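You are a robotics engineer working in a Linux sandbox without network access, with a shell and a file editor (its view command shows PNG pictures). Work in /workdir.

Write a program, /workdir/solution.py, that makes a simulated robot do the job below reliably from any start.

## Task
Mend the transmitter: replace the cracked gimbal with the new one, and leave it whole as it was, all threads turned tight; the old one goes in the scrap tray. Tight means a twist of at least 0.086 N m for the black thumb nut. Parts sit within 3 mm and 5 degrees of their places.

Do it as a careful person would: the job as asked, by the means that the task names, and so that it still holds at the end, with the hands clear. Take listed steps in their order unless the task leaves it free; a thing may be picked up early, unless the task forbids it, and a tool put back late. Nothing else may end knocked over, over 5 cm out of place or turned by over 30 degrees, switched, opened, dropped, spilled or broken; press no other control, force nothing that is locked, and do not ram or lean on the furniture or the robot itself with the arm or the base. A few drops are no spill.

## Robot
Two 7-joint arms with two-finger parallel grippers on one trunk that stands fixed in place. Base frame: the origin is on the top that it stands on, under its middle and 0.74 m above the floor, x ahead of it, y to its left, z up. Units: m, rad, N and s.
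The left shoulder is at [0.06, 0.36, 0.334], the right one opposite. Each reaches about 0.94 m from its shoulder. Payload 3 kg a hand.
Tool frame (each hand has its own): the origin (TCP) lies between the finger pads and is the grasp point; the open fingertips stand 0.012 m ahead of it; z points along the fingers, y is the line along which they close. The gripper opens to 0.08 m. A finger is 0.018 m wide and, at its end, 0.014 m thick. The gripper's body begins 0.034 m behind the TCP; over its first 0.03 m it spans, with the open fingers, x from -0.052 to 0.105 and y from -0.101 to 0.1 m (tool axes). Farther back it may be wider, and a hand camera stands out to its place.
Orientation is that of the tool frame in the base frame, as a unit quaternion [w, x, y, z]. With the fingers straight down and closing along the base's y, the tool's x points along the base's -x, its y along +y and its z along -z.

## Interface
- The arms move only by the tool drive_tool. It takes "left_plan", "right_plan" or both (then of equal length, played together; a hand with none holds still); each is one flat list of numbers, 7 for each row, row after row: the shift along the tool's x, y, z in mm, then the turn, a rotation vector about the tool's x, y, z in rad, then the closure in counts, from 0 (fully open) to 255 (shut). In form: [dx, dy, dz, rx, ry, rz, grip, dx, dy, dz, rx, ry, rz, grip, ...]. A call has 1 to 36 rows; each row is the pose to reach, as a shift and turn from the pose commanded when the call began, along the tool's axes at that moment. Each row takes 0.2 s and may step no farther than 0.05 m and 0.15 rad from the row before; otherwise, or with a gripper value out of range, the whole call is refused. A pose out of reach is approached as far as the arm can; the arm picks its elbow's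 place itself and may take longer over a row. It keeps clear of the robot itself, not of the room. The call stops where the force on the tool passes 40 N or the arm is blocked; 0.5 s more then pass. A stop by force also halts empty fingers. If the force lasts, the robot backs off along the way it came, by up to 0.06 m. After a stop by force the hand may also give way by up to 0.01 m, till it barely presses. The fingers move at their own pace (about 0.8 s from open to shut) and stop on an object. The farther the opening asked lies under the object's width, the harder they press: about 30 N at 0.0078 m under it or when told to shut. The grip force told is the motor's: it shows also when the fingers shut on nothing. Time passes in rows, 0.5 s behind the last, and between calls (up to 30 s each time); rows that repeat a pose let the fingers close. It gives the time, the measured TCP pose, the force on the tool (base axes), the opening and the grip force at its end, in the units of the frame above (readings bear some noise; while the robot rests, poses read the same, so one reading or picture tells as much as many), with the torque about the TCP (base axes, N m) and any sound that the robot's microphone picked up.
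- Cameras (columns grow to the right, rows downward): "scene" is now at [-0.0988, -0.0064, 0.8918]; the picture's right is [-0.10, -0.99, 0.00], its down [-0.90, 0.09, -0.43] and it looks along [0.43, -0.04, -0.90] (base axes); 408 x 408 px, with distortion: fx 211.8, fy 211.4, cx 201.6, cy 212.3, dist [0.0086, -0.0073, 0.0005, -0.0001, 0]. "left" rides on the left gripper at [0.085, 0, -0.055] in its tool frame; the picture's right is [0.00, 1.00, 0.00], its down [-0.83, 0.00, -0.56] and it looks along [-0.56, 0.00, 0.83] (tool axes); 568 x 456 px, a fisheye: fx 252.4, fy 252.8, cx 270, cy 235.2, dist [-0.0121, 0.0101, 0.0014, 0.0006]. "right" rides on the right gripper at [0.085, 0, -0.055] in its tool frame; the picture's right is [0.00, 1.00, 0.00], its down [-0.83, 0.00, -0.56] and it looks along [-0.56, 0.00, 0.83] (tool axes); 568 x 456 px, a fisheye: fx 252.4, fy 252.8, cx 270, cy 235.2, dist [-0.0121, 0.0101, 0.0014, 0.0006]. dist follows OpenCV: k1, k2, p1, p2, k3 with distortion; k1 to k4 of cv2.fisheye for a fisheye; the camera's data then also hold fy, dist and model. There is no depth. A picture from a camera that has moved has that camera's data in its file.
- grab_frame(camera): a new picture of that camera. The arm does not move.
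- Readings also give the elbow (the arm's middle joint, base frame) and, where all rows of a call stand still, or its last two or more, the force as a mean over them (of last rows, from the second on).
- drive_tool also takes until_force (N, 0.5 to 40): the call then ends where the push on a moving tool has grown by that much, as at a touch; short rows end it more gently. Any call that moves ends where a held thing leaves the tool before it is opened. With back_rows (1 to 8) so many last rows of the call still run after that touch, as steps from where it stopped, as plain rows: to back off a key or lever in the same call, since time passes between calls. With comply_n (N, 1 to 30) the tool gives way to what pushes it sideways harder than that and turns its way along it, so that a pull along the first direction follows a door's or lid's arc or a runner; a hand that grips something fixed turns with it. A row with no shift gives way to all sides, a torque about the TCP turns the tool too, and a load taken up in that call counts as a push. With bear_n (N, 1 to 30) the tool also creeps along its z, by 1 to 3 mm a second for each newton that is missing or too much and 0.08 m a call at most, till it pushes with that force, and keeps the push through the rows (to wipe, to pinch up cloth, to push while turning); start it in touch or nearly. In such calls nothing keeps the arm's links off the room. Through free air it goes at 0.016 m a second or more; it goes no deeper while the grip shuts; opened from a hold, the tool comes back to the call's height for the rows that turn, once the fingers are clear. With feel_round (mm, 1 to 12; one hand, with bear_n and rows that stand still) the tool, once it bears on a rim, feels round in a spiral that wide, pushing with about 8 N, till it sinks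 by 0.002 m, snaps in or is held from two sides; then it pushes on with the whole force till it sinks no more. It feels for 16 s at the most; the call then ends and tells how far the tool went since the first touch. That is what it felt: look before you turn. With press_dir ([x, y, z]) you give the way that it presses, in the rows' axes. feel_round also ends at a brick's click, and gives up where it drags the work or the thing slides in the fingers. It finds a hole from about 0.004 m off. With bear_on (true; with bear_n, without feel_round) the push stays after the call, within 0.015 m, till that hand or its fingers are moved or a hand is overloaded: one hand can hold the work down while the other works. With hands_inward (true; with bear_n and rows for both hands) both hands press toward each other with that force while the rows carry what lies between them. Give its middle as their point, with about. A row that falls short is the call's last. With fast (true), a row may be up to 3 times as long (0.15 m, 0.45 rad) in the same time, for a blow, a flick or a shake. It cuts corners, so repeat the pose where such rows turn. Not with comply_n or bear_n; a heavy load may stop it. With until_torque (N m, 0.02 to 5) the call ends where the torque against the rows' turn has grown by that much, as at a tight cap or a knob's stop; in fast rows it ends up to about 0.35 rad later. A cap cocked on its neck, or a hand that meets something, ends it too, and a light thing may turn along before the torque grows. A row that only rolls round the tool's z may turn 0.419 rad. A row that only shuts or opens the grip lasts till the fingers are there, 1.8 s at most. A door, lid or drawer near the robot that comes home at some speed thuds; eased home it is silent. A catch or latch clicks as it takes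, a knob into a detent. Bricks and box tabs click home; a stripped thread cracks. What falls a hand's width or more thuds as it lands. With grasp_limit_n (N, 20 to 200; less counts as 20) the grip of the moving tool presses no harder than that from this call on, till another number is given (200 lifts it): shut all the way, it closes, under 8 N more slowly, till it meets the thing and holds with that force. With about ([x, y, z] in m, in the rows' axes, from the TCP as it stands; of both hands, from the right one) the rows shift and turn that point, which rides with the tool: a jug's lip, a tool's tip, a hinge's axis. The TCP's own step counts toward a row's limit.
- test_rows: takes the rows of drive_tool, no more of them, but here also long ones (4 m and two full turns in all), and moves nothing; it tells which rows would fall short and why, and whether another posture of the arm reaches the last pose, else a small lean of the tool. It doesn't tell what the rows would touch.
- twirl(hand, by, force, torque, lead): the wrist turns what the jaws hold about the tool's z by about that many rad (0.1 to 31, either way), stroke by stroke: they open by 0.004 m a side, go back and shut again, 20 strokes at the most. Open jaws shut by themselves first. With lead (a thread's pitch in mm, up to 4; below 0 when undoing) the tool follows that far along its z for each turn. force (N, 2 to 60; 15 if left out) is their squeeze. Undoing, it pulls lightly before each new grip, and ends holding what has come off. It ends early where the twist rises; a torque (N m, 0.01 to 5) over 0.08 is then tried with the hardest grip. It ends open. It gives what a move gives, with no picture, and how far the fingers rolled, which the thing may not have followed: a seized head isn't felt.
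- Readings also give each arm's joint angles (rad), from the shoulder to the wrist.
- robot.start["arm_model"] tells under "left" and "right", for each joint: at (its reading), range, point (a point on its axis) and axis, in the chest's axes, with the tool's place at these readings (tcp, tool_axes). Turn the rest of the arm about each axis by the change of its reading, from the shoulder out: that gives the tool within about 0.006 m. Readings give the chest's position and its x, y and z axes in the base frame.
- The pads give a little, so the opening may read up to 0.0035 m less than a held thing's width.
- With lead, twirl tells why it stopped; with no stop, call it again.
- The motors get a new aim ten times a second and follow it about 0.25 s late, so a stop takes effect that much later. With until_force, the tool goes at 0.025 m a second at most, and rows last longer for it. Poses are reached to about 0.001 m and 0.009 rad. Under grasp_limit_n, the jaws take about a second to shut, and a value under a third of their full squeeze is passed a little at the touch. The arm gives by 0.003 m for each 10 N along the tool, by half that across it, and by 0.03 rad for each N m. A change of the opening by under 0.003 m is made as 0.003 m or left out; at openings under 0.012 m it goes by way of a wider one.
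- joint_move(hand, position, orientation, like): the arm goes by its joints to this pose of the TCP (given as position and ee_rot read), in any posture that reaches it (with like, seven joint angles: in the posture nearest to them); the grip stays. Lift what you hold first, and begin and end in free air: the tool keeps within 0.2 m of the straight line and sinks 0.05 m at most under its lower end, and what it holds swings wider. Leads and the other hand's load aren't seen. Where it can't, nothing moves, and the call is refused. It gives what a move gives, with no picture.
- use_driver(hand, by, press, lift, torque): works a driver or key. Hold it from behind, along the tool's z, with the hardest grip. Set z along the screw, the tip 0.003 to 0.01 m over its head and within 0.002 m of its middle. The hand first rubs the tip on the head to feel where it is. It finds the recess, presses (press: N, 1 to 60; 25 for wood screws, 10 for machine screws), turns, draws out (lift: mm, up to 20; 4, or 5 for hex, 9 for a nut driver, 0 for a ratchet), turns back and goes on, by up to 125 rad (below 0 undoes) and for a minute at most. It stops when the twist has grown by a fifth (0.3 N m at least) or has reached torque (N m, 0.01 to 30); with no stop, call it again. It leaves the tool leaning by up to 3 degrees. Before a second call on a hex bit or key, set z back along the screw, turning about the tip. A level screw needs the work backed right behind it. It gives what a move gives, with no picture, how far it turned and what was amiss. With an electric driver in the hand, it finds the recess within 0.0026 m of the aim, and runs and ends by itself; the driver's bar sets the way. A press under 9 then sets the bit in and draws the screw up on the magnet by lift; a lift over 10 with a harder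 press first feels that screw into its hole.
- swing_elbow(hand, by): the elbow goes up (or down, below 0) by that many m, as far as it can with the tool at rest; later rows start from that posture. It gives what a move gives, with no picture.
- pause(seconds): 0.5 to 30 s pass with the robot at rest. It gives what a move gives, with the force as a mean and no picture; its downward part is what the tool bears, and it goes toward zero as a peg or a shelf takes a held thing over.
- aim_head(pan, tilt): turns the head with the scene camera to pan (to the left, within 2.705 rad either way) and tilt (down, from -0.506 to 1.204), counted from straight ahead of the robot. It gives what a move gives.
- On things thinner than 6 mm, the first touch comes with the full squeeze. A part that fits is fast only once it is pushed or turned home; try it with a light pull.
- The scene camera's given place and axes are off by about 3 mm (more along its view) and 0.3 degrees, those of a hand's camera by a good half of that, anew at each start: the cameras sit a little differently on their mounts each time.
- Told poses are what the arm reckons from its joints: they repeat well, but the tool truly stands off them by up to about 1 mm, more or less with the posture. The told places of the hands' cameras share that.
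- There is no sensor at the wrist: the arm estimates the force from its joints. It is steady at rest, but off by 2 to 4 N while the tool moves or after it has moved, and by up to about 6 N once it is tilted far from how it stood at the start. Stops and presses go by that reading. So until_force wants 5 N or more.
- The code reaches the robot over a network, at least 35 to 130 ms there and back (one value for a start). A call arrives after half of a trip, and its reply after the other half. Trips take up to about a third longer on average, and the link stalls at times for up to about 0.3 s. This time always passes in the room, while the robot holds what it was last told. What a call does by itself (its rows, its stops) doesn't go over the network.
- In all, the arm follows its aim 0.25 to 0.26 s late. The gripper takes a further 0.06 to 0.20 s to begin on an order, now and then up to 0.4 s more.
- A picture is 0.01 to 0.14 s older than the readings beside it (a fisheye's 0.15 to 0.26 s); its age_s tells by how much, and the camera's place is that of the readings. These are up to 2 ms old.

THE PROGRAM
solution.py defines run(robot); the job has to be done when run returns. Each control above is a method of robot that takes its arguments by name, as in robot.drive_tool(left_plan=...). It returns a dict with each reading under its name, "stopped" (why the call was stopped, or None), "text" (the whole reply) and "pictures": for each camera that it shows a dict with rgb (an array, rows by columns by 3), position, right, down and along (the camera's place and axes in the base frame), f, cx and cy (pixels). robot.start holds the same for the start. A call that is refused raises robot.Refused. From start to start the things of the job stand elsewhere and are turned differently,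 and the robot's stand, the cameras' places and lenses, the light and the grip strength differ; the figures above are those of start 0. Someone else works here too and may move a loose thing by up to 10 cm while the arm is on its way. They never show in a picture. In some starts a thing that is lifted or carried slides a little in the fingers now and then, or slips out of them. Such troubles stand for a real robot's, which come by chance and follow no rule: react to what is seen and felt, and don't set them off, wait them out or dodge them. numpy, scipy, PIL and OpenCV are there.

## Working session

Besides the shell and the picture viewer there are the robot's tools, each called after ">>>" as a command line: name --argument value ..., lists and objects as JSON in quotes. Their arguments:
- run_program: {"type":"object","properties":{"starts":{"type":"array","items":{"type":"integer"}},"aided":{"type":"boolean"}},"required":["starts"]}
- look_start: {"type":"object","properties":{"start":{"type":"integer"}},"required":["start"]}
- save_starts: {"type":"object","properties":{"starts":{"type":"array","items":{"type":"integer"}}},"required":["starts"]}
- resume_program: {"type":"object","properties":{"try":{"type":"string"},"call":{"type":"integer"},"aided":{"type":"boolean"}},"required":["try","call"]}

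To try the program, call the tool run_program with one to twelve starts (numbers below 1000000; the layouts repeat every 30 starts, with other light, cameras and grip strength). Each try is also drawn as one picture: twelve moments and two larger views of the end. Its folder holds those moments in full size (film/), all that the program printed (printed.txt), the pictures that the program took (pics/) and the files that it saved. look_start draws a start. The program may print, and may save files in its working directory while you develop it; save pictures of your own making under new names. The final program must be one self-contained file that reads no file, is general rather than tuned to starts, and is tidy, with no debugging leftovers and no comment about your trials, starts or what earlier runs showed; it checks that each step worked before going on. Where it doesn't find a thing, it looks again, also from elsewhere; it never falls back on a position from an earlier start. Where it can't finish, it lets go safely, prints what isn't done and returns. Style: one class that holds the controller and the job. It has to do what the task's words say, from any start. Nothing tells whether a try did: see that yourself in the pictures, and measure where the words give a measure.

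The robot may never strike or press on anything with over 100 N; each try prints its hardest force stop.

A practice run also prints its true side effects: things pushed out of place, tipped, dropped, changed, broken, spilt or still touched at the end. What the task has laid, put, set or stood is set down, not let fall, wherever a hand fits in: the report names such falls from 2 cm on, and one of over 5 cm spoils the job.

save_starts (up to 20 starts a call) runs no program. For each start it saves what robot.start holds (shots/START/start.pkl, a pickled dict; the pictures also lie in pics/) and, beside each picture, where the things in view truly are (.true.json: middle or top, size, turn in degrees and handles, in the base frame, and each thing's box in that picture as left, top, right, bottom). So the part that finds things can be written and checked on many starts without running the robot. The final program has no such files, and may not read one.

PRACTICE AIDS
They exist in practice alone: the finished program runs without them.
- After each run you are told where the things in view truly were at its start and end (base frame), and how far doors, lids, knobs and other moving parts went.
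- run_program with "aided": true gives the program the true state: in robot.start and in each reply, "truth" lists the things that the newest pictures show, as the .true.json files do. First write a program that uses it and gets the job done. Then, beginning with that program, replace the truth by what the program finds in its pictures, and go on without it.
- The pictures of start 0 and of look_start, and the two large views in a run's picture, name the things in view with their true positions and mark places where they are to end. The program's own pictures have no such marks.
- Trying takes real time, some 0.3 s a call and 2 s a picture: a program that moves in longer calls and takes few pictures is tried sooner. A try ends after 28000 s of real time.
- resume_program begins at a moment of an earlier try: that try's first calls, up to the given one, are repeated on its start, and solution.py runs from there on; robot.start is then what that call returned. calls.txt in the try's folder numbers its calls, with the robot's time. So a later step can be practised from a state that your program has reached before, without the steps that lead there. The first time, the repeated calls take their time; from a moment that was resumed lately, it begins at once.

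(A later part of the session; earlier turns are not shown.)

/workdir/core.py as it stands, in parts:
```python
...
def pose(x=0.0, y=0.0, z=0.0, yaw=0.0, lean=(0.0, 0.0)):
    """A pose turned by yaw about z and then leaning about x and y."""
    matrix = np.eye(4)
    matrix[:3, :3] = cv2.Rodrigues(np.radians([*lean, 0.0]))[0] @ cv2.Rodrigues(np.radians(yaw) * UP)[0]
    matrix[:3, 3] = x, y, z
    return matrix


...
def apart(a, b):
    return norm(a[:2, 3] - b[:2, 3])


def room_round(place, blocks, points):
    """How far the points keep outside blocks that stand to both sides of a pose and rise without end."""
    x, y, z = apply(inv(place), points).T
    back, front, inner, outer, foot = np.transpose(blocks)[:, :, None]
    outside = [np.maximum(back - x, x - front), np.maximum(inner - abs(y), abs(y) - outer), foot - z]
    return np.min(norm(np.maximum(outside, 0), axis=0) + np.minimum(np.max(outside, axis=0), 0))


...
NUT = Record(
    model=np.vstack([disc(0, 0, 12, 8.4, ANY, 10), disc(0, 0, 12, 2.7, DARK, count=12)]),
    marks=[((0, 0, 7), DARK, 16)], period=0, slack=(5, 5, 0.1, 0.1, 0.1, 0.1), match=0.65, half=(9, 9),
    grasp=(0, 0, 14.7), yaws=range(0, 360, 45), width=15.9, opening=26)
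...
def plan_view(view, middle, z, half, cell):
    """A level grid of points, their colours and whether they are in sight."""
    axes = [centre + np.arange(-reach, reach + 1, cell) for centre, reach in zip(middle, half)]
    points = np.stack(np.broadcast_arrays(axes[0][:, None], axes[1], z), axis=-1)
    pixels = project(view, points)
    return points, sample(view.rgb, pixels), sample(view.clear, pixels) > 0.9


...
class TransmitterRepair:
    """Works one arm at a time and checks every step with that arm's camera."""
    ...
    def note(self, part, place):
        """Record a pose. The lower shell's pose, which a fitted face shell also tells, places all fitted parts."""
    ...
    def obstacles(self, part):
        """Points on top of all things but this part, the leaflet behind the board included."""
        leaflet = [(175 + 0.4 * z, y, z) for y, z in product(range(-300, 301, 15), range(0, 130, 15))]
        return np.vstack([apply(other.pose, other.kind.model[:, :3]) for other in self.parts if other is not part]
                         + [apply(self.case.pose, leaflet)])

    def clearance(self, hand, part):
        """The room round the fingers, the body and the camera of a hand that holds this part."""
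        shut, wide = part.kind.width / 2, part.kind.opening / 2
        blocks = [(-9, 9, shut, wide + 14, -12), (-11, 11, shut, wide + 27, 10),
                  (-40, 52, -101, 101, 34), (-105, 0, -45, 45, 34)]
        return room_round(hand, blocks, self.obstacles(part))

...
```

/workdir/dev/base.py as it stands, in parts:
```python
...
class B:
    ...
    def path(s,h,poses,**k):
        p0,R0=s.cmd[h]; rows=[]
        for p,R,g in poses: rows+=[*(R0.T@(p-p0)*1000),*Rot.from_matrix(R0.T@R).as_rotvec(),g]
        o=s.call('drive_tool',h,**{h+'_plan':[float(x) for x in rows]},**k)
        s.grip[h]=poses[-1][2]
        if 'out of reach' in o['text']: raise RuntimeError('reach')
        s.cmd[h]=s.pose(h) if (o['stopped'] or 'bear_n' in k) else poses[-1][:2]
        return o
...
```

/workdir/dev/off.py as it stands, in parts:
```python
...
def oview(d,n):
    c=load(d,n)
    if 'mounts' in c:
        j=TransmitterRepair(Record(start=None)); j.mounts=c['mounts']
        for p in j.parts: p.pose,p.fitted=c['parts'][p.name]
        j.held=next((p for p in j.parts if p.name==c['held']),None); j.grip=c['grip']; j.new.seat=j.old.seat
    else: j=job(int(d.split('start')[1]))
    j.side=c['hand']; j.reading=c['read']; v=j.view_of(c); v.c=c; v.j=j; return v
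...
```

```bash
cd /workdir/dev && cat > t34.py <<'EOF'
# where does the leaflet's foot stand (x from the lower shell), along the board
from off import *
import os
for d in sorted(glob.glob('../runs/01[89]_*')):
    d=os.path.basename(d); v=oview(d,2); j=v.j; c=j.case.pose[:2,3]
    P,rgb,clear=plan_view(v,c+(260,0),0,(70,240),2); out=[]
    for col in range(0,P.shape[1],30):
        r=rgb[:,col]; wood=(r[:,0]-r[:,2])/(r[:,0]+1); bad=np.nonzero((wood<0.6*wood[:3].mean())&clear[:,col])[0]
        out.append('%4d'%(P[bad[0],col,0]-c[0]) if len(bad) else '   -')
    print(d.ljust(12),*out)
EOF
python t34.py
cat > t35.py <<'EOF'
# map of best clearance for a moved part; '.' level grip ok, 'p' only pitched, digits: mm missing
from off import *
def setup(stage):
    j=TransmitterRepair(Record(start=None)); j.new.seat=j.old.seat; j.old.fitted=False; j.new.fitted=stage!='new'
    for p in j.nuts+[j.shell]*(stage in('new','clamp','shell'))+[j.clamp]*(stage in('new','clamp')): p.fitted=False; p.pose=pose(*p.spot)
    if stage=='nutL': j.nuts[0].fitted=True
    j.note(j.case,pose()); j.tray.pose=pose(66,-240); j.old.pose=pose(66,-240,4)
    return j,dict(new=j.new,clamp=j.clamp,shell=j.shell,nutR=j.nuts[0],nutL=j.nuts[1])[stage]
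if __name__=='__main__':
  for stage in ('nutR','nutL'):
    j,p=setup(stage); things=j.obstacles(p); j.obstacles=lambda _:things; print(stage)
    for x in range(160,20,-10):
        s=''
        for y in range(10,-250,-6):
            T=pose(x,y)
            if not 45<apart(T,pose(*p.spot))<101 or (abs(x)<75 and abs(y)<98) or (abs(x-66)<62 and abs(y+240)<62) or room_round(T,[(-9,9,-9,9,-1)],things)<3: s+=' '; continue
            a=max(j.clearance(T@pose(*NUT.grasp,w),p) for w in NUT.yaws)
            b=a if a>-3 else max(j.clearance(T@pose(*NUT.grasp,w)@pose(lean=(0,q)),p) for w in NUT.yaws for q in (0,12,-12,24,-24))
            s+='.' if a>-3 else 'p' if b>-3 else str(min(9,int(-b)))
        print('%4d'%x,s)
EOF
python t35.py
```

```text
018_start15   225  223  219  215  211  207  203  321    -
018_start20   206  210  214  216  220  222  226    -    -
018_start21   250  250  252  254  254  256  256  266    -
018_start23   274    -  256  260  246  240  236  230    -
018_start25   196  202  210  216  224  230  238  248    -
018_start26   206  200  208  218  226  234  244  252    -
018_start27   228  220  216  210  206  202  198  196  302
018_start29   234  228  222  214  208  202  196    -    -
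018_start33   252  252  250  248  244  244  242  246    -
018_start38   284  230  230  230  230  228  228  228  288
018_start4    307  235  229  223  217  209  203  195  243
018_start58   212  218  222  226  230  234  300    -    -
019_start29   234  228  222  214  208  202  196    -    -
019_start30   200  202  204  206  208  208  218    -    -
019_start31   268  212  210  206  204  202  198  196  248
019_start32   210  216  222  228  232  238  244  324    -
019_start37     -  250  242  236  230  226  220  214  208
019_start39     -  268  196  198  202  204  208  210  214
019_start40   276  228  232  234  238  242  246  248  316
019_start43   235  229  221  215  207  199  233  306    -
019_start49   302  220  226  232  238  242  248  254  296
019_start58   212  216  222  226  230  234  298    -    -
019_start65   200  200  206  212  216  222  228  232    -
019_start66     -  282  206  210  216  220  226  230  234
nutR
 160           9999999993p           8999999999  
 150           3333333333             3399999999 
 140           ..35                    366666666 
 130           ..77                    344444444 
 120           pp46                              
 110           ppppp                             
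 100           p.p..p.p..                        
  90            ...........        ..            
  80             ....................            
  70                   ..............            
  60                   ..............            
  50                   ..............            
  40                   ..............            
  30                       ........              
nutL
 160  99999999999          ppppppppp68           
 150  3333333333             ppppppp333          
 140 5555555555              ..........          
 130 pppppppppp               .........          
 120 pppppppppp               .....pp            
 110  ppppppppp              ....pppp            
 100          .p            .........            
  90           ...        ...........            
  80           3p....................            
  70                   .............             
  60                   ............              
  50                   ..........                
  40                   .......                   
  30                   pp.                       
```

```bash
cd /workdir && wc -l core.py && sed -n 1,330p core.py
```

```text
933 core.py
"""Replace the cracked gimbal of a transmitter and put the old one in the scrap tray.

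Lengths are in mm and angles in degrees. A pose is a 4x4 matrix in the base frame.
A part's origin is the middle of its foot, with x toward the antenna when it is fitted.
A hand's origin is its TCP; unturned, its fingers point down, close along y, and its
camera is on the -x side. Parts are found by fitting their edges to the hand cameras.
"""
from itertools import product
from types import SimpleNamespace as Record

import cv2
import numpy as np
from numpy.linalg import inv, norm
from scipy.ndimage import maximum_filter1d
from scipy.spatial.transform import Rotation

# ------------------------------------------------------------------------ geometry

UP = np.array([0.0, 0.0, 1.0])


def pose(x=0.0, y=0.0, z=0.0, yaw=0.0, lean=(0.0, 0.0)):
    """A pose turned by yaw about z and then leaning about x and y."""
    matrix = np.eye(4)
    matrix[:3, :3] = cv2.Rodrigues(np.radians([*lean, 0.0]))[0] @ cv2.Rodrigues(np.radians(yaw) * UP)[0]
    matrix[:3, 3] = x, y, z
    return matrix


def apply(place, points):
    return np.asarray(points) @ place[:3, :3].T + place[:3, 3]


def wrap(angle, period=360):
    return (angle + period / 2) % period - period / 2


def yaw_of(place):
    return np.degrees(np.arctan2(place[1, 0] - place[0, 1], place[0, 0] + place[1, 1]))


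def lean_of(place):
    return np.degrees(Rotation.from_matrix((place @ pose(yaw=-yaw_of(place)))[:3, :3]).as_rotvec()[:2])


def upright(place, z=None):
    """The pose without its lean, at another height if one is given."""
    return pose(*place[:2, 3], place[2, 3] if z is None else z, yaw_of(place))


def apart(a, b):
    return norm(a[:2, 3] - b[:2, 3])


def room_round(place, blocks, points):
    """How far the points keep outside blocks that stand to both sides of a pose and rise without end."""
    x, y, z = apply(inv(place), points).T
    back, front, inner, outer, foot = np.transpose(blocks)[:, :, None]
    outside = [np.maximum(back - x, x - front), np.maximum(inner - abs(y), abs(y) - outer), foot - z]
    return np.min(norm(np.maximum(outside, 0), axis=0) + np.minimum(np.max(outside, axis=0), 0))


# --------------------------------------------------------------------- edge models
# A model has one row for each edge point: its place, the edge's direction (with the
# inside on its left), the colour that is stronger inside, and the height of the wall
# under it. Where that wall faces the camera, the edge is seen at the wall's foot.

LIGHT = np.full(3, 1 / 3)
DARK = -LIGHT
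RED = np.array([1.0, -0.9, -0.1])
GREEN = np.array([-1.2, 1.6, -0.4])
BLUE = np.array([-1.0, 0.0, 1.0])
YELLOW = np.array([0.5, 0.5, -0.8])
PURPLE = np.array([0.3, -1.0, 0.7])
ANY = np.zeros(3)
HIDDEN = -1


def edges(points, along, colour, wall):
    along = along / norm(along, axis=-1, keepdims=True)
    return np.hstack([np.ones((len(points), 1)) * column for column in (points, along, colour, wall)])


def line(a, b, colour, wall=0, step=3.0):
    along = np.subtract(b, a)
    shares = np.linspace(0, 1, 2 + max(1, int(norm(along) / step)))[1:-1, None]
    return edges(a + shares * along, along, colour, wall)


def polygon(corners, z, colour, wall=0, step=3.0):
    sides = zip(corners, np.roll(corners, -1, axis=0))
    return np.vstack([line([*a, z], [*b, z], colour, wall, step) for a, b in sides])


def box(x, y, z, half, colour, wall=0, step=3.0, rounding=0):
    rim = polygon([x, y] + np.array([[1, -1], [1, 1], [-1, 1], [-1, -1]]) * half, z, colour, wall, step)
    return rim[(abs(rim[:, :2] - [x, y]) < np.subtract(half, rounding)).any(axis=1)]


def disc(x, y, z, radius, colour, wall=0, count=32):
    angles = np.linspace(0, 2 * np.pi, count, endpoint=False)
    out = np.column_stack([np.cos(angles), np.sin(angles), np.zeros(count)])
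    return edges([x, y, z] + radius * out, np.cross(UP, out), colour, wall)


def pad(side):
    """The dark pad of a fully open finger."""
    corners = [(x, side * y, z) for x, y, z in ((7, 49.15, 5.1), (-9, 49.15, 5.1), (-9, 49.15, -8.8), (-9, 41, -8.8))]
    corners = corners[::side]
    return np.vstack([line(a, b, DARK, step=1.5) for a, b in zip(corners, corners[1:])])


# marks: patches of colour that give a part away, as (place, colour, radius round it).
# period: the turn after which it looks the same. slack: how far a fit may shift (x, y, z)
# and turn it. match: the share of its edges that has to be seen. half: half its footprint.
# grasp, width, opening: where it is held, how wide it is there, and the jaws' gap beside it.
SHELL = Record(
    model=np.vstack([box(0, 0, 18, (63, 86), LIGHT, 18, step=6, rounding=18), box(-20, 0, 31.3, (16, 11), DARK),
                     box(0, 0, 31, (40, 15), ANY, step=14), *(disc(8, y, 18, 23, DARK) for y in (46, -46)),
                     *(box(-23, y, 18.3, (2, 9), DARK, step=2) for y in (46, -46))]),
    marks=[((-20, 0, 31), DARK, 23)], period=360, slack=(5, 5, 4, 5, 5, 5), match=0.6, half=(63, 86),
    grasp=(-8, 0, 32.5), yaws=(0, 180), width=29.5, opening=39)
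CLAMP = Record(
    model=np.vstack([box(0, 0, 2, (28, 75), ANY, step=6, rounding=7), box(0, 0, 13.8, (14.9, 5.9), BLUE, 11, step=2),
                     *(disc(0, y, 2, 23, ANY) for y in (46, -46))]),
    marks=[((0, 0, 10), BLUE, 23)], period=180, slack=(5, 5, 4, 5, 5, 5), match=0.55, half=(28, 75),
    grasp=(0, 0, 17.5), yaws=(0, 180), width=11.3, opening=17.5)
GIMBAL = Record(
    model=np.vstack([disc(0, 0, 36.6, 17.75, DARK), disc(0, 0, 34.5, 22, LIGHT, 4.5), disc(0, 0, 62.5, 4, RED, 12, 16),
                     polygon([(25, -25), (25, 25), (-15, 25), (-25, 15), (-25, -25)], 30, DARK, 30, step=5),
                     polygon([(-14.6, 24.6), (-24.6, 14.6), (-18.6, 14.6), (-14.6, 18.6)], 30, YELLOW, step=1.5)]),
    marks=[((0, 0, 57), RED, 14), ((-18.5, 18.5, 30), YELLOW, 9)], period=360, slack=(5, 5, 4, 5, 5, 5), match=0.5,
    half=(25, 25), grasp=(0, 0, 32.5), yaws=(0, 90, -90, 180), width=49.3, opening=59)
NUT = Record(
    model=np.vstack([disc(0, 0, 12, 8.4, ANY, 10), disc(0, 0, 12, 2.7, DARK, count=12)]),
    marks=[((0, 0, 7), DARK, 16)], period=0, slack=(5, 5, 0.1, 0.1, 0.1, 0.1), match=0.65, half=(9, 9),
    grasp=(0, 0, 14.7), yaws=range(0, 360, 45), width=15.9, opening=26)
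TRAY = Record(
    model=box(0, 0, 28, (50, 50), RED, 20, step=4, rounding=10),
    marks=[((0, 0, 14), RED, 85)], period=90, slack=(8, 8, 0.3, 0.2, 0.2, 8), match=0.55, half=(50, 50))
CASE = Record(
    model=np.vstack([box(0, 0, 24, (62.9, 85.9), DARK, HIDDEN, step=4, rounding=18),
                     box(86, 0, 15, (5, 32.4), DARK), box(-40, 0, 19, (17.5, 32.7), PURPLE, step=4),
                     *(box(x, 0, 12, (2.3, 4.8), LIGHT, step=2) for x in (-12.3, 47.8)),
                     *(polygon([(-17.5, y + 8.5), (-17.5, y), (-9, y + 8.5)], 14, YELLOW, step=2) for y in (63, -29)),
                     *(disc(-44, y, 46.2, 2.6, LIGHT, 7, 12) for y in (66, -66))]),
    marks=[((-39, 0, 18), PURPLE, 44)], period=360, slack=(4, 4, 0.5, 0.2, 0.2, 3), match=0.4, half=(63, 86))
PADS = np.vstack([pad(1), pad(-1)])
LABEL = [(-9, y, 36.6) for y in (-8, 0, 8)]
LEANS = np.vstack([disc(0, 0, 0, size, ANY, count=count)[:, :2] for size, count in ((10, 6), (20, 11))])

# -------------------------------------------------------------------------- vision


def project(view, points):
    """Pixels of base-frame points in a fisheye picture."""
    seen = (points - view.eye[:3, 3]) @ view.eye[:3, :3]
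    radius = np.hypot(seen[..., 0], seen[..., 1]) + 1e-9
    angle = np.arctan2(radius, seen[..., 2])
    bent = angle * np.polyval([*view.dist[::-1], 1], angle ** 2)
    return view.centre + view.focal * seen[..., :2] * (bent / radius)[..., None]


def sample(image, pixels):
    flat = pixels.reshape(len(pixels), -1, 2).astype(np.float32)
    return cv2.remap(image, flat, None, cv2.INTER_LINEAR).reshape(pixels.shape[:-1] + image.shape[2:])


def cover(view, points):
    """Note that the body spanned by these points hides what lies behind it."""
    cv2.fillConvexPoly(view.clear, cv2.convexHull(project(view, points).astype(np.int32)), 0)


def plan_view(view, middle, z, half, cell):
    """A level grid of points, their colours and whether they are in sight."""
    axes = [centre + np.arange(-reach, reach + 1, cell) for centre, reach in zip(middle, half)]
    points = np.stack(np.broadcast_arrays(axes[0][:, None], axes[1], z), axis=-1)
    pixels = project(view, points)
    return points, sample(view.rgb, pixels), sample(view.clear, pixels) > 0.9


def outline(view, model, places):
    """For each pose: the model's edge points, their pixels, the way outward there, and which are in sight."""
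    turns, shifts = places[:, :3, :3], places[:, None, :3, 3]
    eyes = (view.eye[:3, 3] - shifts) @ turns
    facing = (np.cross(model[:, 3:6], UP) * (eyes - model[:, :3])).sum(axis=-1) > 0
    points = (model[:, :3] - (facing * model[:, 9])[..., None] * UP) @ turns.swapaxes(1, 2) + shifts
    pixels = project(view, points)
    along = project(view, points + 0.2 * model[:, 3:6] @ turns.swapaxes(1, 2)) - pixels
    outward = along[..., ::-1] * [-1, 1] / (norm(along, axis=-1, keepdims=True) + 1e-9)
    return points, pixels, outward, (sample(view.clear, pixels) > 0.9) & ~(facing & (model[:, 9] == HIDDEN))


def contrast(view, model, pixels, across):
    """How strongly each edge's colour falls off from the inner side to the outer."""
    fall = sample(view.rgb, pixels - across) - sample(view.rgb, pixels + across)
    return np.where(model[:, 6:9].any(axis=1), (fall * model[:, 6:9]).sum(axis=-1), 0.6 * norm(fall, axis=-1))


def fit(view, model, guess, slack, spans=(6, 4, 2.5, 2)):
    """Draw a pose onto the picture's edges. Returns it with the share of edges that it meets."""
    place, total, index = guess.copy(), np.zeros(6), np.arange(len(model))
    stiffness = 1 / np.concatenate([slack[:3], np.radians(slack[3:])]) ** 2
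    for span in spans:
        points, pixels, outward, seen = (item[0] for item in outline(view, model, place[None]))
        steps = np.arange(-span - 0.5, span + 0.6, 0.5)
        tracks = pixels + steps[:, None, None] * outward
        fall = contrast(view, model, tracks, outward) * (sample(view.clear, tracks) > 0.5)
        peaks = fall[1:-1] * (fall[1:-1] >= fall[:-2]) * (fall[1:-1] >= fall[2:])
        best = np.argmax(peaks * np.exp(-0.5 * (steps[1:-1, None] / span) ** 2), axis=0)
        before, peak, after = (fall[best + k, index] for k in range(3))
        offsets = steps[best + 1] + 0.25 * np.clip((after - before) / (2 * peak - before - after + 1e-6), -1, 1)
        trust = seen * np.clip((peaks[best, index] - 4) / 10, 0, 1)
        shifts = np.stack([((project(view, points + 0.1 * axis) - pixels) * outward).sum(axis=1) / 0.1
                           for axis in np.eye(3)], axis=1)
        jacobian = np.hstack([shifts, np.cross(points - place[:3, 3], shifts)])
        change = np.zeros(6)
        for scale in (span, span / 2, span / 4, span / 4):
            weighted = jacobian.T * trust / (1 + ((offsets - jacobian @ change) / scale) ** 2) ** 2
            change = np.linalg.solve(weighted @ jacobian + np.diag(stiffness), weighted @ offsets - stiffness * total)
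        total += change
        place[:3, :3] = cv2.Rodrigues(change[3:])[0] @ place[:3, :3]
        place[:3, 3] += change[:3]
    met = trust * (abs(offsets - jacobian @ change) < 1)
    return place, met.sum() / max(seen.sum(), 0.6 * len(model))


def best_fit(view, model, guesses, slack, count=3):
    """Fit the most promising of many guesses and return the best result."""
    guesses, sparse = np.array(guesses), model[::1 + len(model) // 80]
    _, pixels, outward, seen = outline(view, sparse, guesses)
    scores = (np.clip(contrast(view, sparse, pixels, 2 * outward), -10, 40) * seen).sum(axis=1)
    fits = [fit(view, model, guess, slack) for guess in guesses[np.argsort(-scores)[:count]]]
    return max(fits, key=lambda result: result[1])


def patches(view, colour, radius, middle, half, z, count):
    """Level places where a patch of a colour stands out from all that is round it."""
    cell = max(2.5, radius / 7)
    points, rgb, clear = plan_view(view, middle, z, np.add(half, radius), cell)
    shade = cv2.GaussianBlur((rgb @ colour).astype(np.float32), (0, 0), radius / cell / 7)
    size = round(radius / cell)
    ring = cv2.circle(np.zeros((2 * size + 1,) * 2, np.uint8), (size, size), size, 1)
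    score = cv2.GaussianBlur(np.maximum(shade - cv2.dilate(shade, ring), 0) * clear, (0, 0), size / 3)
    tops = (score == cv2.dilate(score, np.ones((size, size)))) & (score > 1)
    tops &= (abs(points[..., :2] - middle) < half).all(axis=-1)
    return points[tops][np.argsort(-score[tops])[:count]]


def detect(view, kind, middle, half, levels):
    """All poses at which the picture shows a kind of part, the clearest and most level first."""
    stances = [np.array([pose(yaw=yaw) for yaw in np.arange(-kind.period / 2, kind.period / 2 + 1, 8)])]
    if kind.slack[3] > 1:
        stances.append(np.vstack([pose(lean=lean) @ stances[0] for lean in LEANS]))
    eye, found = view.eye[:3, 3], []
    for mark, colour, radius in kind.marks:
        for patch in patches(view, colour, radius, middle, half, levels[0] + mark[2], 4 if kind.period else 16):
            for level, turns in product(levels, stances):
                guesses, along = turns.copy(), (level + mark[2] - eye[2]) / (patch[2] - eye[2])
                guesses[:, :3, 3] = eye + along * (patch - eye) - turns[:, :3, :3] @ mark
                place, match = best_fit(view, kind.model, guesses, kind.slack, 2)
                if match > kind.match / 2:
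                    found.append(fit(view, kind.model, place, kind.slack))
    found.sort(key=lambda result: 0.004 * norm(lean_of(result[0])) - result[1])
    return [place for place, match in found if match > kind.match]


def is_cracked(view, place):
    """Whether the gimbal at this pose wears the red label."""
    points = np.array([apply(place @ pose(x), LABEL) for x in np.linspace(-3, 3, 5)])
    rgb = sample(view.rgb, project(view, points)).mean(axis=0)
    return bool((rgb @ RED > 0.25 * rgb[:, 0]).all())


# ------------------------------------------------------------------- robot and job

TOOL = np.diag([-1.0, 1.0, -1.0, 1.0])  # the robot's tool frame in a hand's frame
MOUNT = pose(-85, 0, 55.4, yaw=90, lean=(0, 145.8))  # the camera in a hand's frame
SHOULDERS = {"left": pose(60, 360), "right": pose(60, -360)}
SIGNS = {"left": 1, "right": -1}
REACH = (300, 770)  # distances from the shoulder at which an arm works with ease
FIRST_LOOK = np.array([290.0, 60.0])  # where the search begins, in front of the trunk
OPEN = 80
HOVER, SAFE_HEIGHT, SURVEY_HEIGHT, FREE_HEIGHT = 16, 125, 280, 340
BOARD_THICKNESS = 10
PITCH = 0.8
THREAD_TURN = 2160  # takes a nut from the tip of its stud to its seat
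TIGHT = 0.19  # N m; leaves a margin over the 0.086 asked for, as the arm only estimates the twist


def raised(hand):
    """The hand's pose above all that is on the board."""
    return pose(z=max(0, SAFE_HEIGHT - hand[2, 3])) @ hand


class TransmitterRepair:
    """Works one arm at a time and checks every step with that arm's camera."""

    def __init__(self, robot):
        self.robot = robot
        self.reading = robot.start
        self.side = "right"
        self.opening = OPEN
        self.mounts = {}
        self.overviews = []
        self.held = None
        self.grip = None
        self.parts = []
        self.case = self.add_part("lower shell", CASE)
        self.shell = self.add_part("face shell", SHELL, pose(z=24), (25, 197))
        self.clamp = self.add_part("gimbal clamp", CLAMP, pose(8, 0, 36), (132, 100))
        self.nuts = [self.add_part("right thumb nut", NUT, pose(-44, -66, 42), (128, -145)),
                     self.add_part("left thumb nut", NUT, pose(-44, 66, 42), (128, -90))]
        self.old = self.add_part("cracked gimbal", GIMBAL, pose(8, 46, 6), (130, 0))
        self.good = self.add_part("good gimbal", GIMBAL, pose(8, -46, 6))
        self.new = self.add_part("new gimbal", GIMBAL, None, (130, 0))
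        self.tray = self.add_part("scrap tray", TRAY)

    def add_part(self, name, kind, seat=None, spot=None):
        """Seat and spot are where, from the lower shell, it is fitted and best set aside."""
        self.parts.append(Record(name=name, kind=kind, seat=seat, spot=spot, fitted=seat is not None, pose=None))
        return self.parts[-1]

    # Moving

    def call(self, control, **arguments):
        """Use a control and keep its readings. Returns why it was stopped, if it was."""
        self.reading = getattr(self.robot, control)(**arguments)
        return self.reading["stopped"] or ""
```

```bash
cd /workdir && sed -n 330,660p core.py
```

```text
    def hand(self):
        place = pose(*np.multiply(self.reading[self.side + "_position"], 1000))
        place[:3, :3] = Rotation.from_quat(np.roll(self.reading[self.side + "_ee_rot"], -1)).as_matrix()
        return place @ TOOL

    def gap(self):
        return 1000 * self.reading[self.side + "_finger_gap"]

    def grips(self, part):
        return abs(self.gap() - part.kind.width) < 3

    def easy_yaw(self, place):
        """The hand's yaw at this place with the wrist in the middle of its range."""
        x, y = place[:2, 3] - SHOULDERS[self.side][:2, 3]
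        return np.degrees(np.arctan2(y, x)) - 55 * SIGNS[self.side]

    def wrist_turn(self, place):
        """How far the wrist is turned from there. About half a turn counts toward the side it is on now."""
        bias = 0.15 * SIGNS[self.side] * (np.degrees(self.reading[self.side + "_joint angles"][6]) + 40)
        return bias + wrap(yaw_of(place) - self.easy_yaw(place) - bias)

    def route(self, targets, step, turn=7.5):
        """Poses on straight lines from the hand through the targets, turning the way the wrist can."""
        stops = [np.array([*place[:3, 3], self.easy_yaw(place) + self.wrist_turn(place), *lean_of(place)])
                 for place in (self.hand(), *targets)]
        poses = []
        for a, b in zip(stops, stops[1:]):
            count = 1 + int(max(norm((b - a)[:3]) / step, (abs(b - a)[3] + norm((b - a)[4:])) / turn))
            poses += [pose(*values[:4], values[4:]) for values in np.linspace(a, b, count + 1)[1:]]
        return poses

    def plan(self, poses, openings=None):
        """The working arm's rows for these hand poses and gaps between the jaws."""
        back, rows = inv(self.hand() @ TOOL), []
        for place, opening in zip(poses, openings or [self.opening] * len(poses)):
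            step = back @ place @ TOOL
            rows += [*step[:3, 3], *Rotation.from_matrix(step[:3, :3]).as_rotvec(), 255 * (1 - opening / OPEN)]
        return {self.side + "_plan": [float(value) for value in rows]}

    def can_reach(self, *targets):
        if any(abs(self.wrist_turn(place)) > 150 for place in targets):
            return False
        return "fall short" not in self.robot.test_rows(**self.plan(self.route(targets, 200, 60)))["text"]

    def move(self, *targets, step=45, settle=0, **options):
        """Go through the targets. Returns whether the hand got there without being stopped."""
        poses = self.route(targets, step) + [targets[-1]] * settle
        for first in range(0, len(poses), 36):
            if self.call("drive_tool", **self.plan(poses[first:first + 36]), **options):
                return False
            if norm(self.hand()[:3, 3] - poses[first:first + 36][-1][:3, 3]) > 7:
                return False
        return True

    def ease(self, target, force=10, step=4.5):
        """Go slowly and stop at a touch. The force is only an estimate, so a touch has to be felt twice."""
        for _ in range(4):
            before = self.hand()
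            if self.move(target, step=step, until_force=force):
                return True
            if norm((self.hand() - before)[:3, 3]) < 1.5:
                break
        return False

    def travel(self, target):
        """Take the empty hand to a high pose. Where it has no room to turn at once, it turns farther on."""
        if self.hand()[2, 3] < SAFE_HEIGHT - 10 and not self.move(raised(self.hand()), step=25):
            return False
        return self.move(target, settle=1) or self.move(
            pose(*self.board_middle(), SURVEY_HEIGHT, yaw_of(self.hand())),
            pose(*self.board_middle(), SURVEY_HEIGHT, yaw_of(target)), target, settle=1)

    def set_jaws(self, opening):
        self.opening = opening
        self.call("drive_tool", **self.plan([self.hand()]), grasp_limit_n=200)

    def swing(self, target, shoulder):
        """Go by the joints to a high pose, with the elbow up and the shoulder turned inward this far."""
        if self.hand()[2, 3] < SURVEY_HEIGHT - 10 and not self.move(upright(self.hand(), SURVEY_HEIGHT)):
            return
        x, y = target[:2, 3] - SHOULDERS[self.side][:2, 3]
        heading, yaw = -SIGNS[self.side] * np.array([np.arctan2(y, x), np.radians(yaw_of(target))])
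        like = [np.radians(shoulder), -0.3, heading - np.radians(shoulder), 2.4, 0, 1.0, heading - yaw]
        quaternion = np.roll(Rotation.from_matrix((target @ TOOL)[:3, :3]).as_quat(), 1)
        try:
            self.call("joint_move", hand=self.side, position=(target[:3, 3] / 1000).tolist(),
                      orientation=quaternion.tolist(), like=[float(angle) for angle in like])
        except self.robot.Refused:
            self.move(target)

    def rest(self):
        """Raise the working arm and turn it aside, out of the other arm's way."""
        hand, aside = self.hand(), pose(430, 540 * SIGNS[self.side], FREE_HEIGHT + 30)
        if hand[2, 3] < FREE_HEIGHT - 10:
            self.move(upright(hand, FREE_HEIGHT))
        self.opening = OPEN
        self.move(pose(400, 300 * SIGNS[self.side], FREE_HEIGHT), aside)
        self.swing(aside, 35)

    def use_arm(self, side):
        if side != self.side:
            self.rest()
            self.side = side
            self.swing(pose(400, 250 * SIGNS[side], FREE_HEIGHT + 30), 25)
            self.survey(self.case)

    @staticmethod
    def strain(side, *places):
        """How far the worst of these places lies outside the arm's easy reach."""
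        radii = [apart(place, SHOULDERS[side]) for place in places]
        return max(0, REACH[0] - min(radii), max(radii) - REACH[1])

    # Seeing

    def view_of(self, picture):
        """A hand camera's picture with what the hand hides. The first one places the camera by the finger pads."""
        hand, half_gap = self.hand(), self.gap() / 2
        view = Record(rgb=cv2.GaussianBlur(picture["rgb"].astype(np.float32), (0, 0), 0.7),
                      eye=hand @ self.mounts.get(self.side, MOUNT), dist=np.array(picture["dist"]),
                      focal=np.array([picture["f"], picture["fy"]]), centre=np.array([picture["cx"], picture["cy"]]),
                      clear=np.zeros(picture["rgb"].shape[:2], np.float32))
        cv2.circle(view.clear, tuple(int(value) for value in view.centre), 275, 1, -1)
        if self.side not in self.mounts and half_gap > OPEN / 2 - 0.3:
            seen, match = fit(view, PADS, hand, (5, 5, 5, 0.1, 0.1, 0.1), spans=(14, 10, 6, 3, 2))
            if match > 0.75:
                self.mounts[self.side] = inv(seen) @ view.eye
                view.eye = hand @ self.mounts[self.side]
        finger = list(product((-10, 10), ((-0.5, -9.5), (15, -9.5), (-0.5, 6), (27, 24), (27, 40), (5, 40))))
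        for side in (1, -1):
            cover(view, apply(hand, [(x, side * (half_gap + y), z) for x, (y, z) in finger]))
        for y in range(-200, 200, 20):
            cover(view, apply(hand, list(product([-9], (y, y + 20), (32, 150)))))
        return view

    def look(self):
        """A new picture, taken once the arm is at rest."""
        self.call("pause", seconds=0.5)
        return self.view_of(self.robot.grab_frame(camera=self.side)["pictures"][self.side])

    def seat_of(self, part):
        return self.case.pose @ part.seat

    def board_middle(self):
        return FIRST_LOOK if self.case.pose is None else apply(self.case.pose, (45, 0, 0))[:2]

    def floor_under(self, place):
        """The height of the face shell, the tray, the board or the table at this place."""
        for floor, half in ((self.shell.pose @ pose(z=18), SHELL.half), (self.tray.pose @ pose(z=4), TRAY.half),
                            (self.case.pose @ pose(45), (125, 300))):
            if (abs((inv(floor) @ place)[:2, 3]) < half).all():
                return floor[2, 3]
        return self.case.pose[2, 3] - BOARD_THICKNESS

    def could_be(self, view, part, place):
        """Whether something that looks like this part is not one of its twins, and a nut rests on something."""
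        if part.kind is NUT and abs(place[2, 3] - self.floor_under(place)) > 3:
            return False
        twins = [other for other in self.parts if other.kind is part.kind and other is not part]
        if any(other.pose is not None and apart(other.pose, place) < 1.3 * part.kind.half[0] for other in twins):
            return False
        return part.kind is not GIMBAL or is_cracked(view, place) == (part is self.old)

    def track(self, view, part):
        """Refine a part's pose if it is still about where it was."""
        if part.pose is None:
            return False
        kind = part.kind
        nearby = [pose(x, y) @ part.pose for x, y in product(np.linspace(-4.5, 4.5, 7), repeat=2)]
        place, match = max(fit(view, kind.model, part.pose, kind.slack),
                           best_fit(view, kind.model, nearby, kind.slack, 1), key=lambda result: result[1])
        if match > kind.match:
            self.note(part, place)
        return match > kind.match

    def locate(self, view, part):
        """Find a part where it was or anywhere else in the picture. The face shell stands in for what it covers."""
        if part is self.case and (self.shell.fitted or apart(self.shell.pose, part.pose) < 120):
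            part = self.shell
        if self.track(view, part):
            return True
        board = BOARD_THICKNESS if self.case.pose is None else self.case.pose[2, 3]
        levels = board + np.array([0] if part is self.case or part is self.tray else [0, -10, 4, 19, 42])
        half = (230, 420) if self.case.pose is None else (175, 360)
        for place in detect(view, part.kind, self.board_middle() - (35, 0), half, levels):
            if self.could_be(view, part, place):
                self.note(part, place)
                return True
        return False

    def note(self, part, place):
        """Record a pose. The lower shell's pose, which a fitted face shell also tells, places all fitted parts."""
        part.pose = place
        if part is self.case or (part is self.shell and part.fitted):
            self.case.pose = upright(place if part is self.case else place @ inv(part.seat))
            for other in self.parts:
                if other.fitted and other is not part:
                    other.pose = self.seat_of(other)

    def survey(self, *wanted):
        """Look over the board, from one standpoint after another until the wanted parts are found."""
        missing = list(wanted)
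        for offset in ((0, 0), (20, -130), (20, 130), (80, 0), (-40, -60), (60, -250), (100, 250)):
            standpoint = pose(*self.board_middle() + offset, SURVEY_HEIGHT)
            self.opening = OPEN
            self.travel(standpoint)
            if abs(self.reading[self.side + "_joint angles"][2]) > 1.1:
                self.swing(standpoint, 50)
            view = self.look()
            if offset == (0, 0):
                self.overviews.append(view)
            missing = [part for part in missing if not self.locate(view, part)]
            if not missing:
                return
        raise RuntimeError(f"the {missing[0].name} is not to be seen")

    def check_hold(self):
        """Measure how the held part sits in the fingers. Returns the picture, or None if the part is gone."""
        part = self.held
        view, hand, hold = self.look(), self.hand(), inv(self.grip)
        if not self.grips(part):
            part.pose = upright(hand @ hold, self.case.pose[2, 3])
            return None
        if part.kind is NUT:
            slides, slack = product([0], range(-8, 5), [0]), (0.15, 0.15, 4, 0.5, 0.5, 0.1)
        else:
            slides, slack = product(range(-6, 7, 2), range(-8, 5, 2), range(-15, 16, 3)), (2, 2, 2, 1, 1, 1)
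        guesses = [hand @ pose(x, 0, z, lean=(0, pitch)) @ hold for x, z, pitch in slides]
        kept, slid = fit(view, part.kind.model, hand @ hold, slack), best_fit(view, part.kind.model, guesses, slack, 2)
        place, match = slid if slid[1] > kept[1] + 0.05 else kept
        part.pose = place if match > 0.3 else hand @ hold
        self.grip = inv(part.pose) @ hand
        points = part.kind.model[:, :3]
        cover(view, apply(part.pose, np.vstack([points, points * [1, 1, 0]])))
        return view

    # Choosing grips and places

    def obstacles(self, part):
        """Points on top of all things but this part, the leaflet behind the board included."""
        leaflet = [(175 + 0.4 * z, y, z) for y, z in product(range(-300, 301, 15), range(0, 130, 15))]
        return np.vstack([apply(other.pose, other.kind.model[:, :3]) for other in self.parts if other is not part]
                         + [apply(self.case.pose, leaflet)])

    def clearance(self, hand, part):
        """The room round the fingers, the body and the camera of a hand that holds this part."""
        shut, wide = part.kind.width / 2, part.kind.opening / 2
        blocks = [(-9, 9, shut, wide + 14, -12), (-11, 11, shut, wide + 27, 10),
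                  (-40, 52, -101, 101, 34), (-105, 0, -45, 45, 34)]
        return room_round(hand, blocks, self.obstacles(part))

    def choose_grip(self, part, source, goal):
        """A hand pose on the part that the arm reaches, both at the source and, if one is given, at the goal."""
        kind, options = part.kind, []
        for yaw, pitch in product(kind.yaws, (0, 12, -12, 24, -24) if goal is None else [0]):
            grip = pose(*kind.grasp, yaw) @ pose(lean=(0, pitch))
            hands = [source @ grip] + ([] if goal is None or kind is NUT else [goal @ grip])
            room = min(self.clearance(hand, part) for hand in hands)
            cost = 60 * max(0, 4 - room) + 5 * abs(pitch) + sum(abs(yaw_of(hand)) for hand in hands + hands[1:]) / 8
            if room > -3:
                options.append((cost, yaw, grip, hands))
        for _, yaw, grip, hands in sorted(options, key=lambda option: option[0]):
            if self.can_reach(*(place for hand in hands for place in (raised(hand), hand, raised(hand)))):
                if kind is NUT:
                    part.pose, grip = part.pose @ pose(yaw=yaw), pose(yaw=-yaw) @ grip
                return grip
        return None

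    def bare_board(self, part, cell):
        """A grid of points, and at which of them the green board has been seen and no other part is now."""
        bare = False
        for view in self.overviews:
            points, rgb, clear = plan_view(view, self.board_middle(), self.case.pose[2, 3], (160, 340), cell)
            green = clear & (rgb[..., 1] > 1.08 * np.maximum(rgb[..., 0], rgb[..., 2]))
            bare |= green & (rgb[..., 1] > 0.7 * np.median(rgb[green, 1]))
        for other in self.parts:
            if other is not part:
                local = apply(inv(upright(other.pose)), points)[..., :2]
                fingers = other.kind.opening / 2 + 14 if other.spot else 0
                bare &= (abs(local) > other.kind.half).any(axis=-1) & (norm(local, axis=-1) > fingers)
        return points, bare

    def free_spot(self, part, grip, sides, tried=(), next_grip=None):
        """A pose on the bare board, near the part's own spot, at which these arms can set it down and take it.

        A pose that also allows the next grip, if one is given, comes before all others.
        """
        cell, wish = 2, apply(self.case.pose, (*part.spot, 0))
        points, bare = self.bare_board(part, cell)
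        demands = [[grip]] if next_grip is None else [[grip, next_grip], [grip]]
        for grips, yaw, (margin, room) in product(demands, (0, 90, -90, 180), ((8, 5), (2, 3))):
            footprint = np.ones([2 * int(np.ceil((half + margin) / cell)) + 1 for half in part.kind.half])
            spots = points[cv2.erode(bare.astype(np.uint8), np.rot90(footprint, yaw // 90), borderValue=0) > 0]
            refused = list(tried)
            for spot in spots[np.argsort(norm(spots - wish, axis=1))]:
                place = pose(*spot, yaw)
                hand, hands = place @ grip, [place @ each for each in grips]
                if (any(self.strain(side, hand) for side in sides) or any(apart(place, other) < 25 for other in refused)
                        or any(apart(hand, shoulder) < 225 for shoulder in SHOULDERS.values())
                        or any(self.clearance(each, part) < room for each in hands)):
                    continue
                if all(self.can_reach(raised(each), each) for each in hands):
                    return place
                refused.append(place)
                if len(refused) > 12:
                    break
        raise RuntimeError(f"there is no room on the board for the {part.name}")

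    # Handling

    def take(self, part, grip):
        """Grip a part and lift it, looking at it on the way down. Returns whether it is in the hand."""
        self.opening = part.kind.opening
        if not (self.travel(raised(part.pose @ grip)) and self.track(self.look(), part)
                and self.ease(pose(z=28) @ part.pose @ grip) and self.track(self.look(), part)):
            return self.let_go()
        target = (upright(part.pose) if norm(lean_of(part.pose)) < 2.5 else part.pose) @ grip
        if not (self.ease(target @ pose(z=15)) and self.ease(target)):
            return self.let_go()
        self.move(target)
        self.set_jaws(0)
        return self.lift(part, grip)

    def lift(self, part, grip):
        """Lift a part on which the jaws have shut. Returns whether it came along."""
        if not self.grips(part):
            return self.let_go(part)
        self.held, self.grip, part.fitted = part, grip, False
        return (self.ease(pose(z=15) @ self.hand(), 20) and self.grips(part)) or self.give_up_hold()

    def let_go(self, part=None):
```

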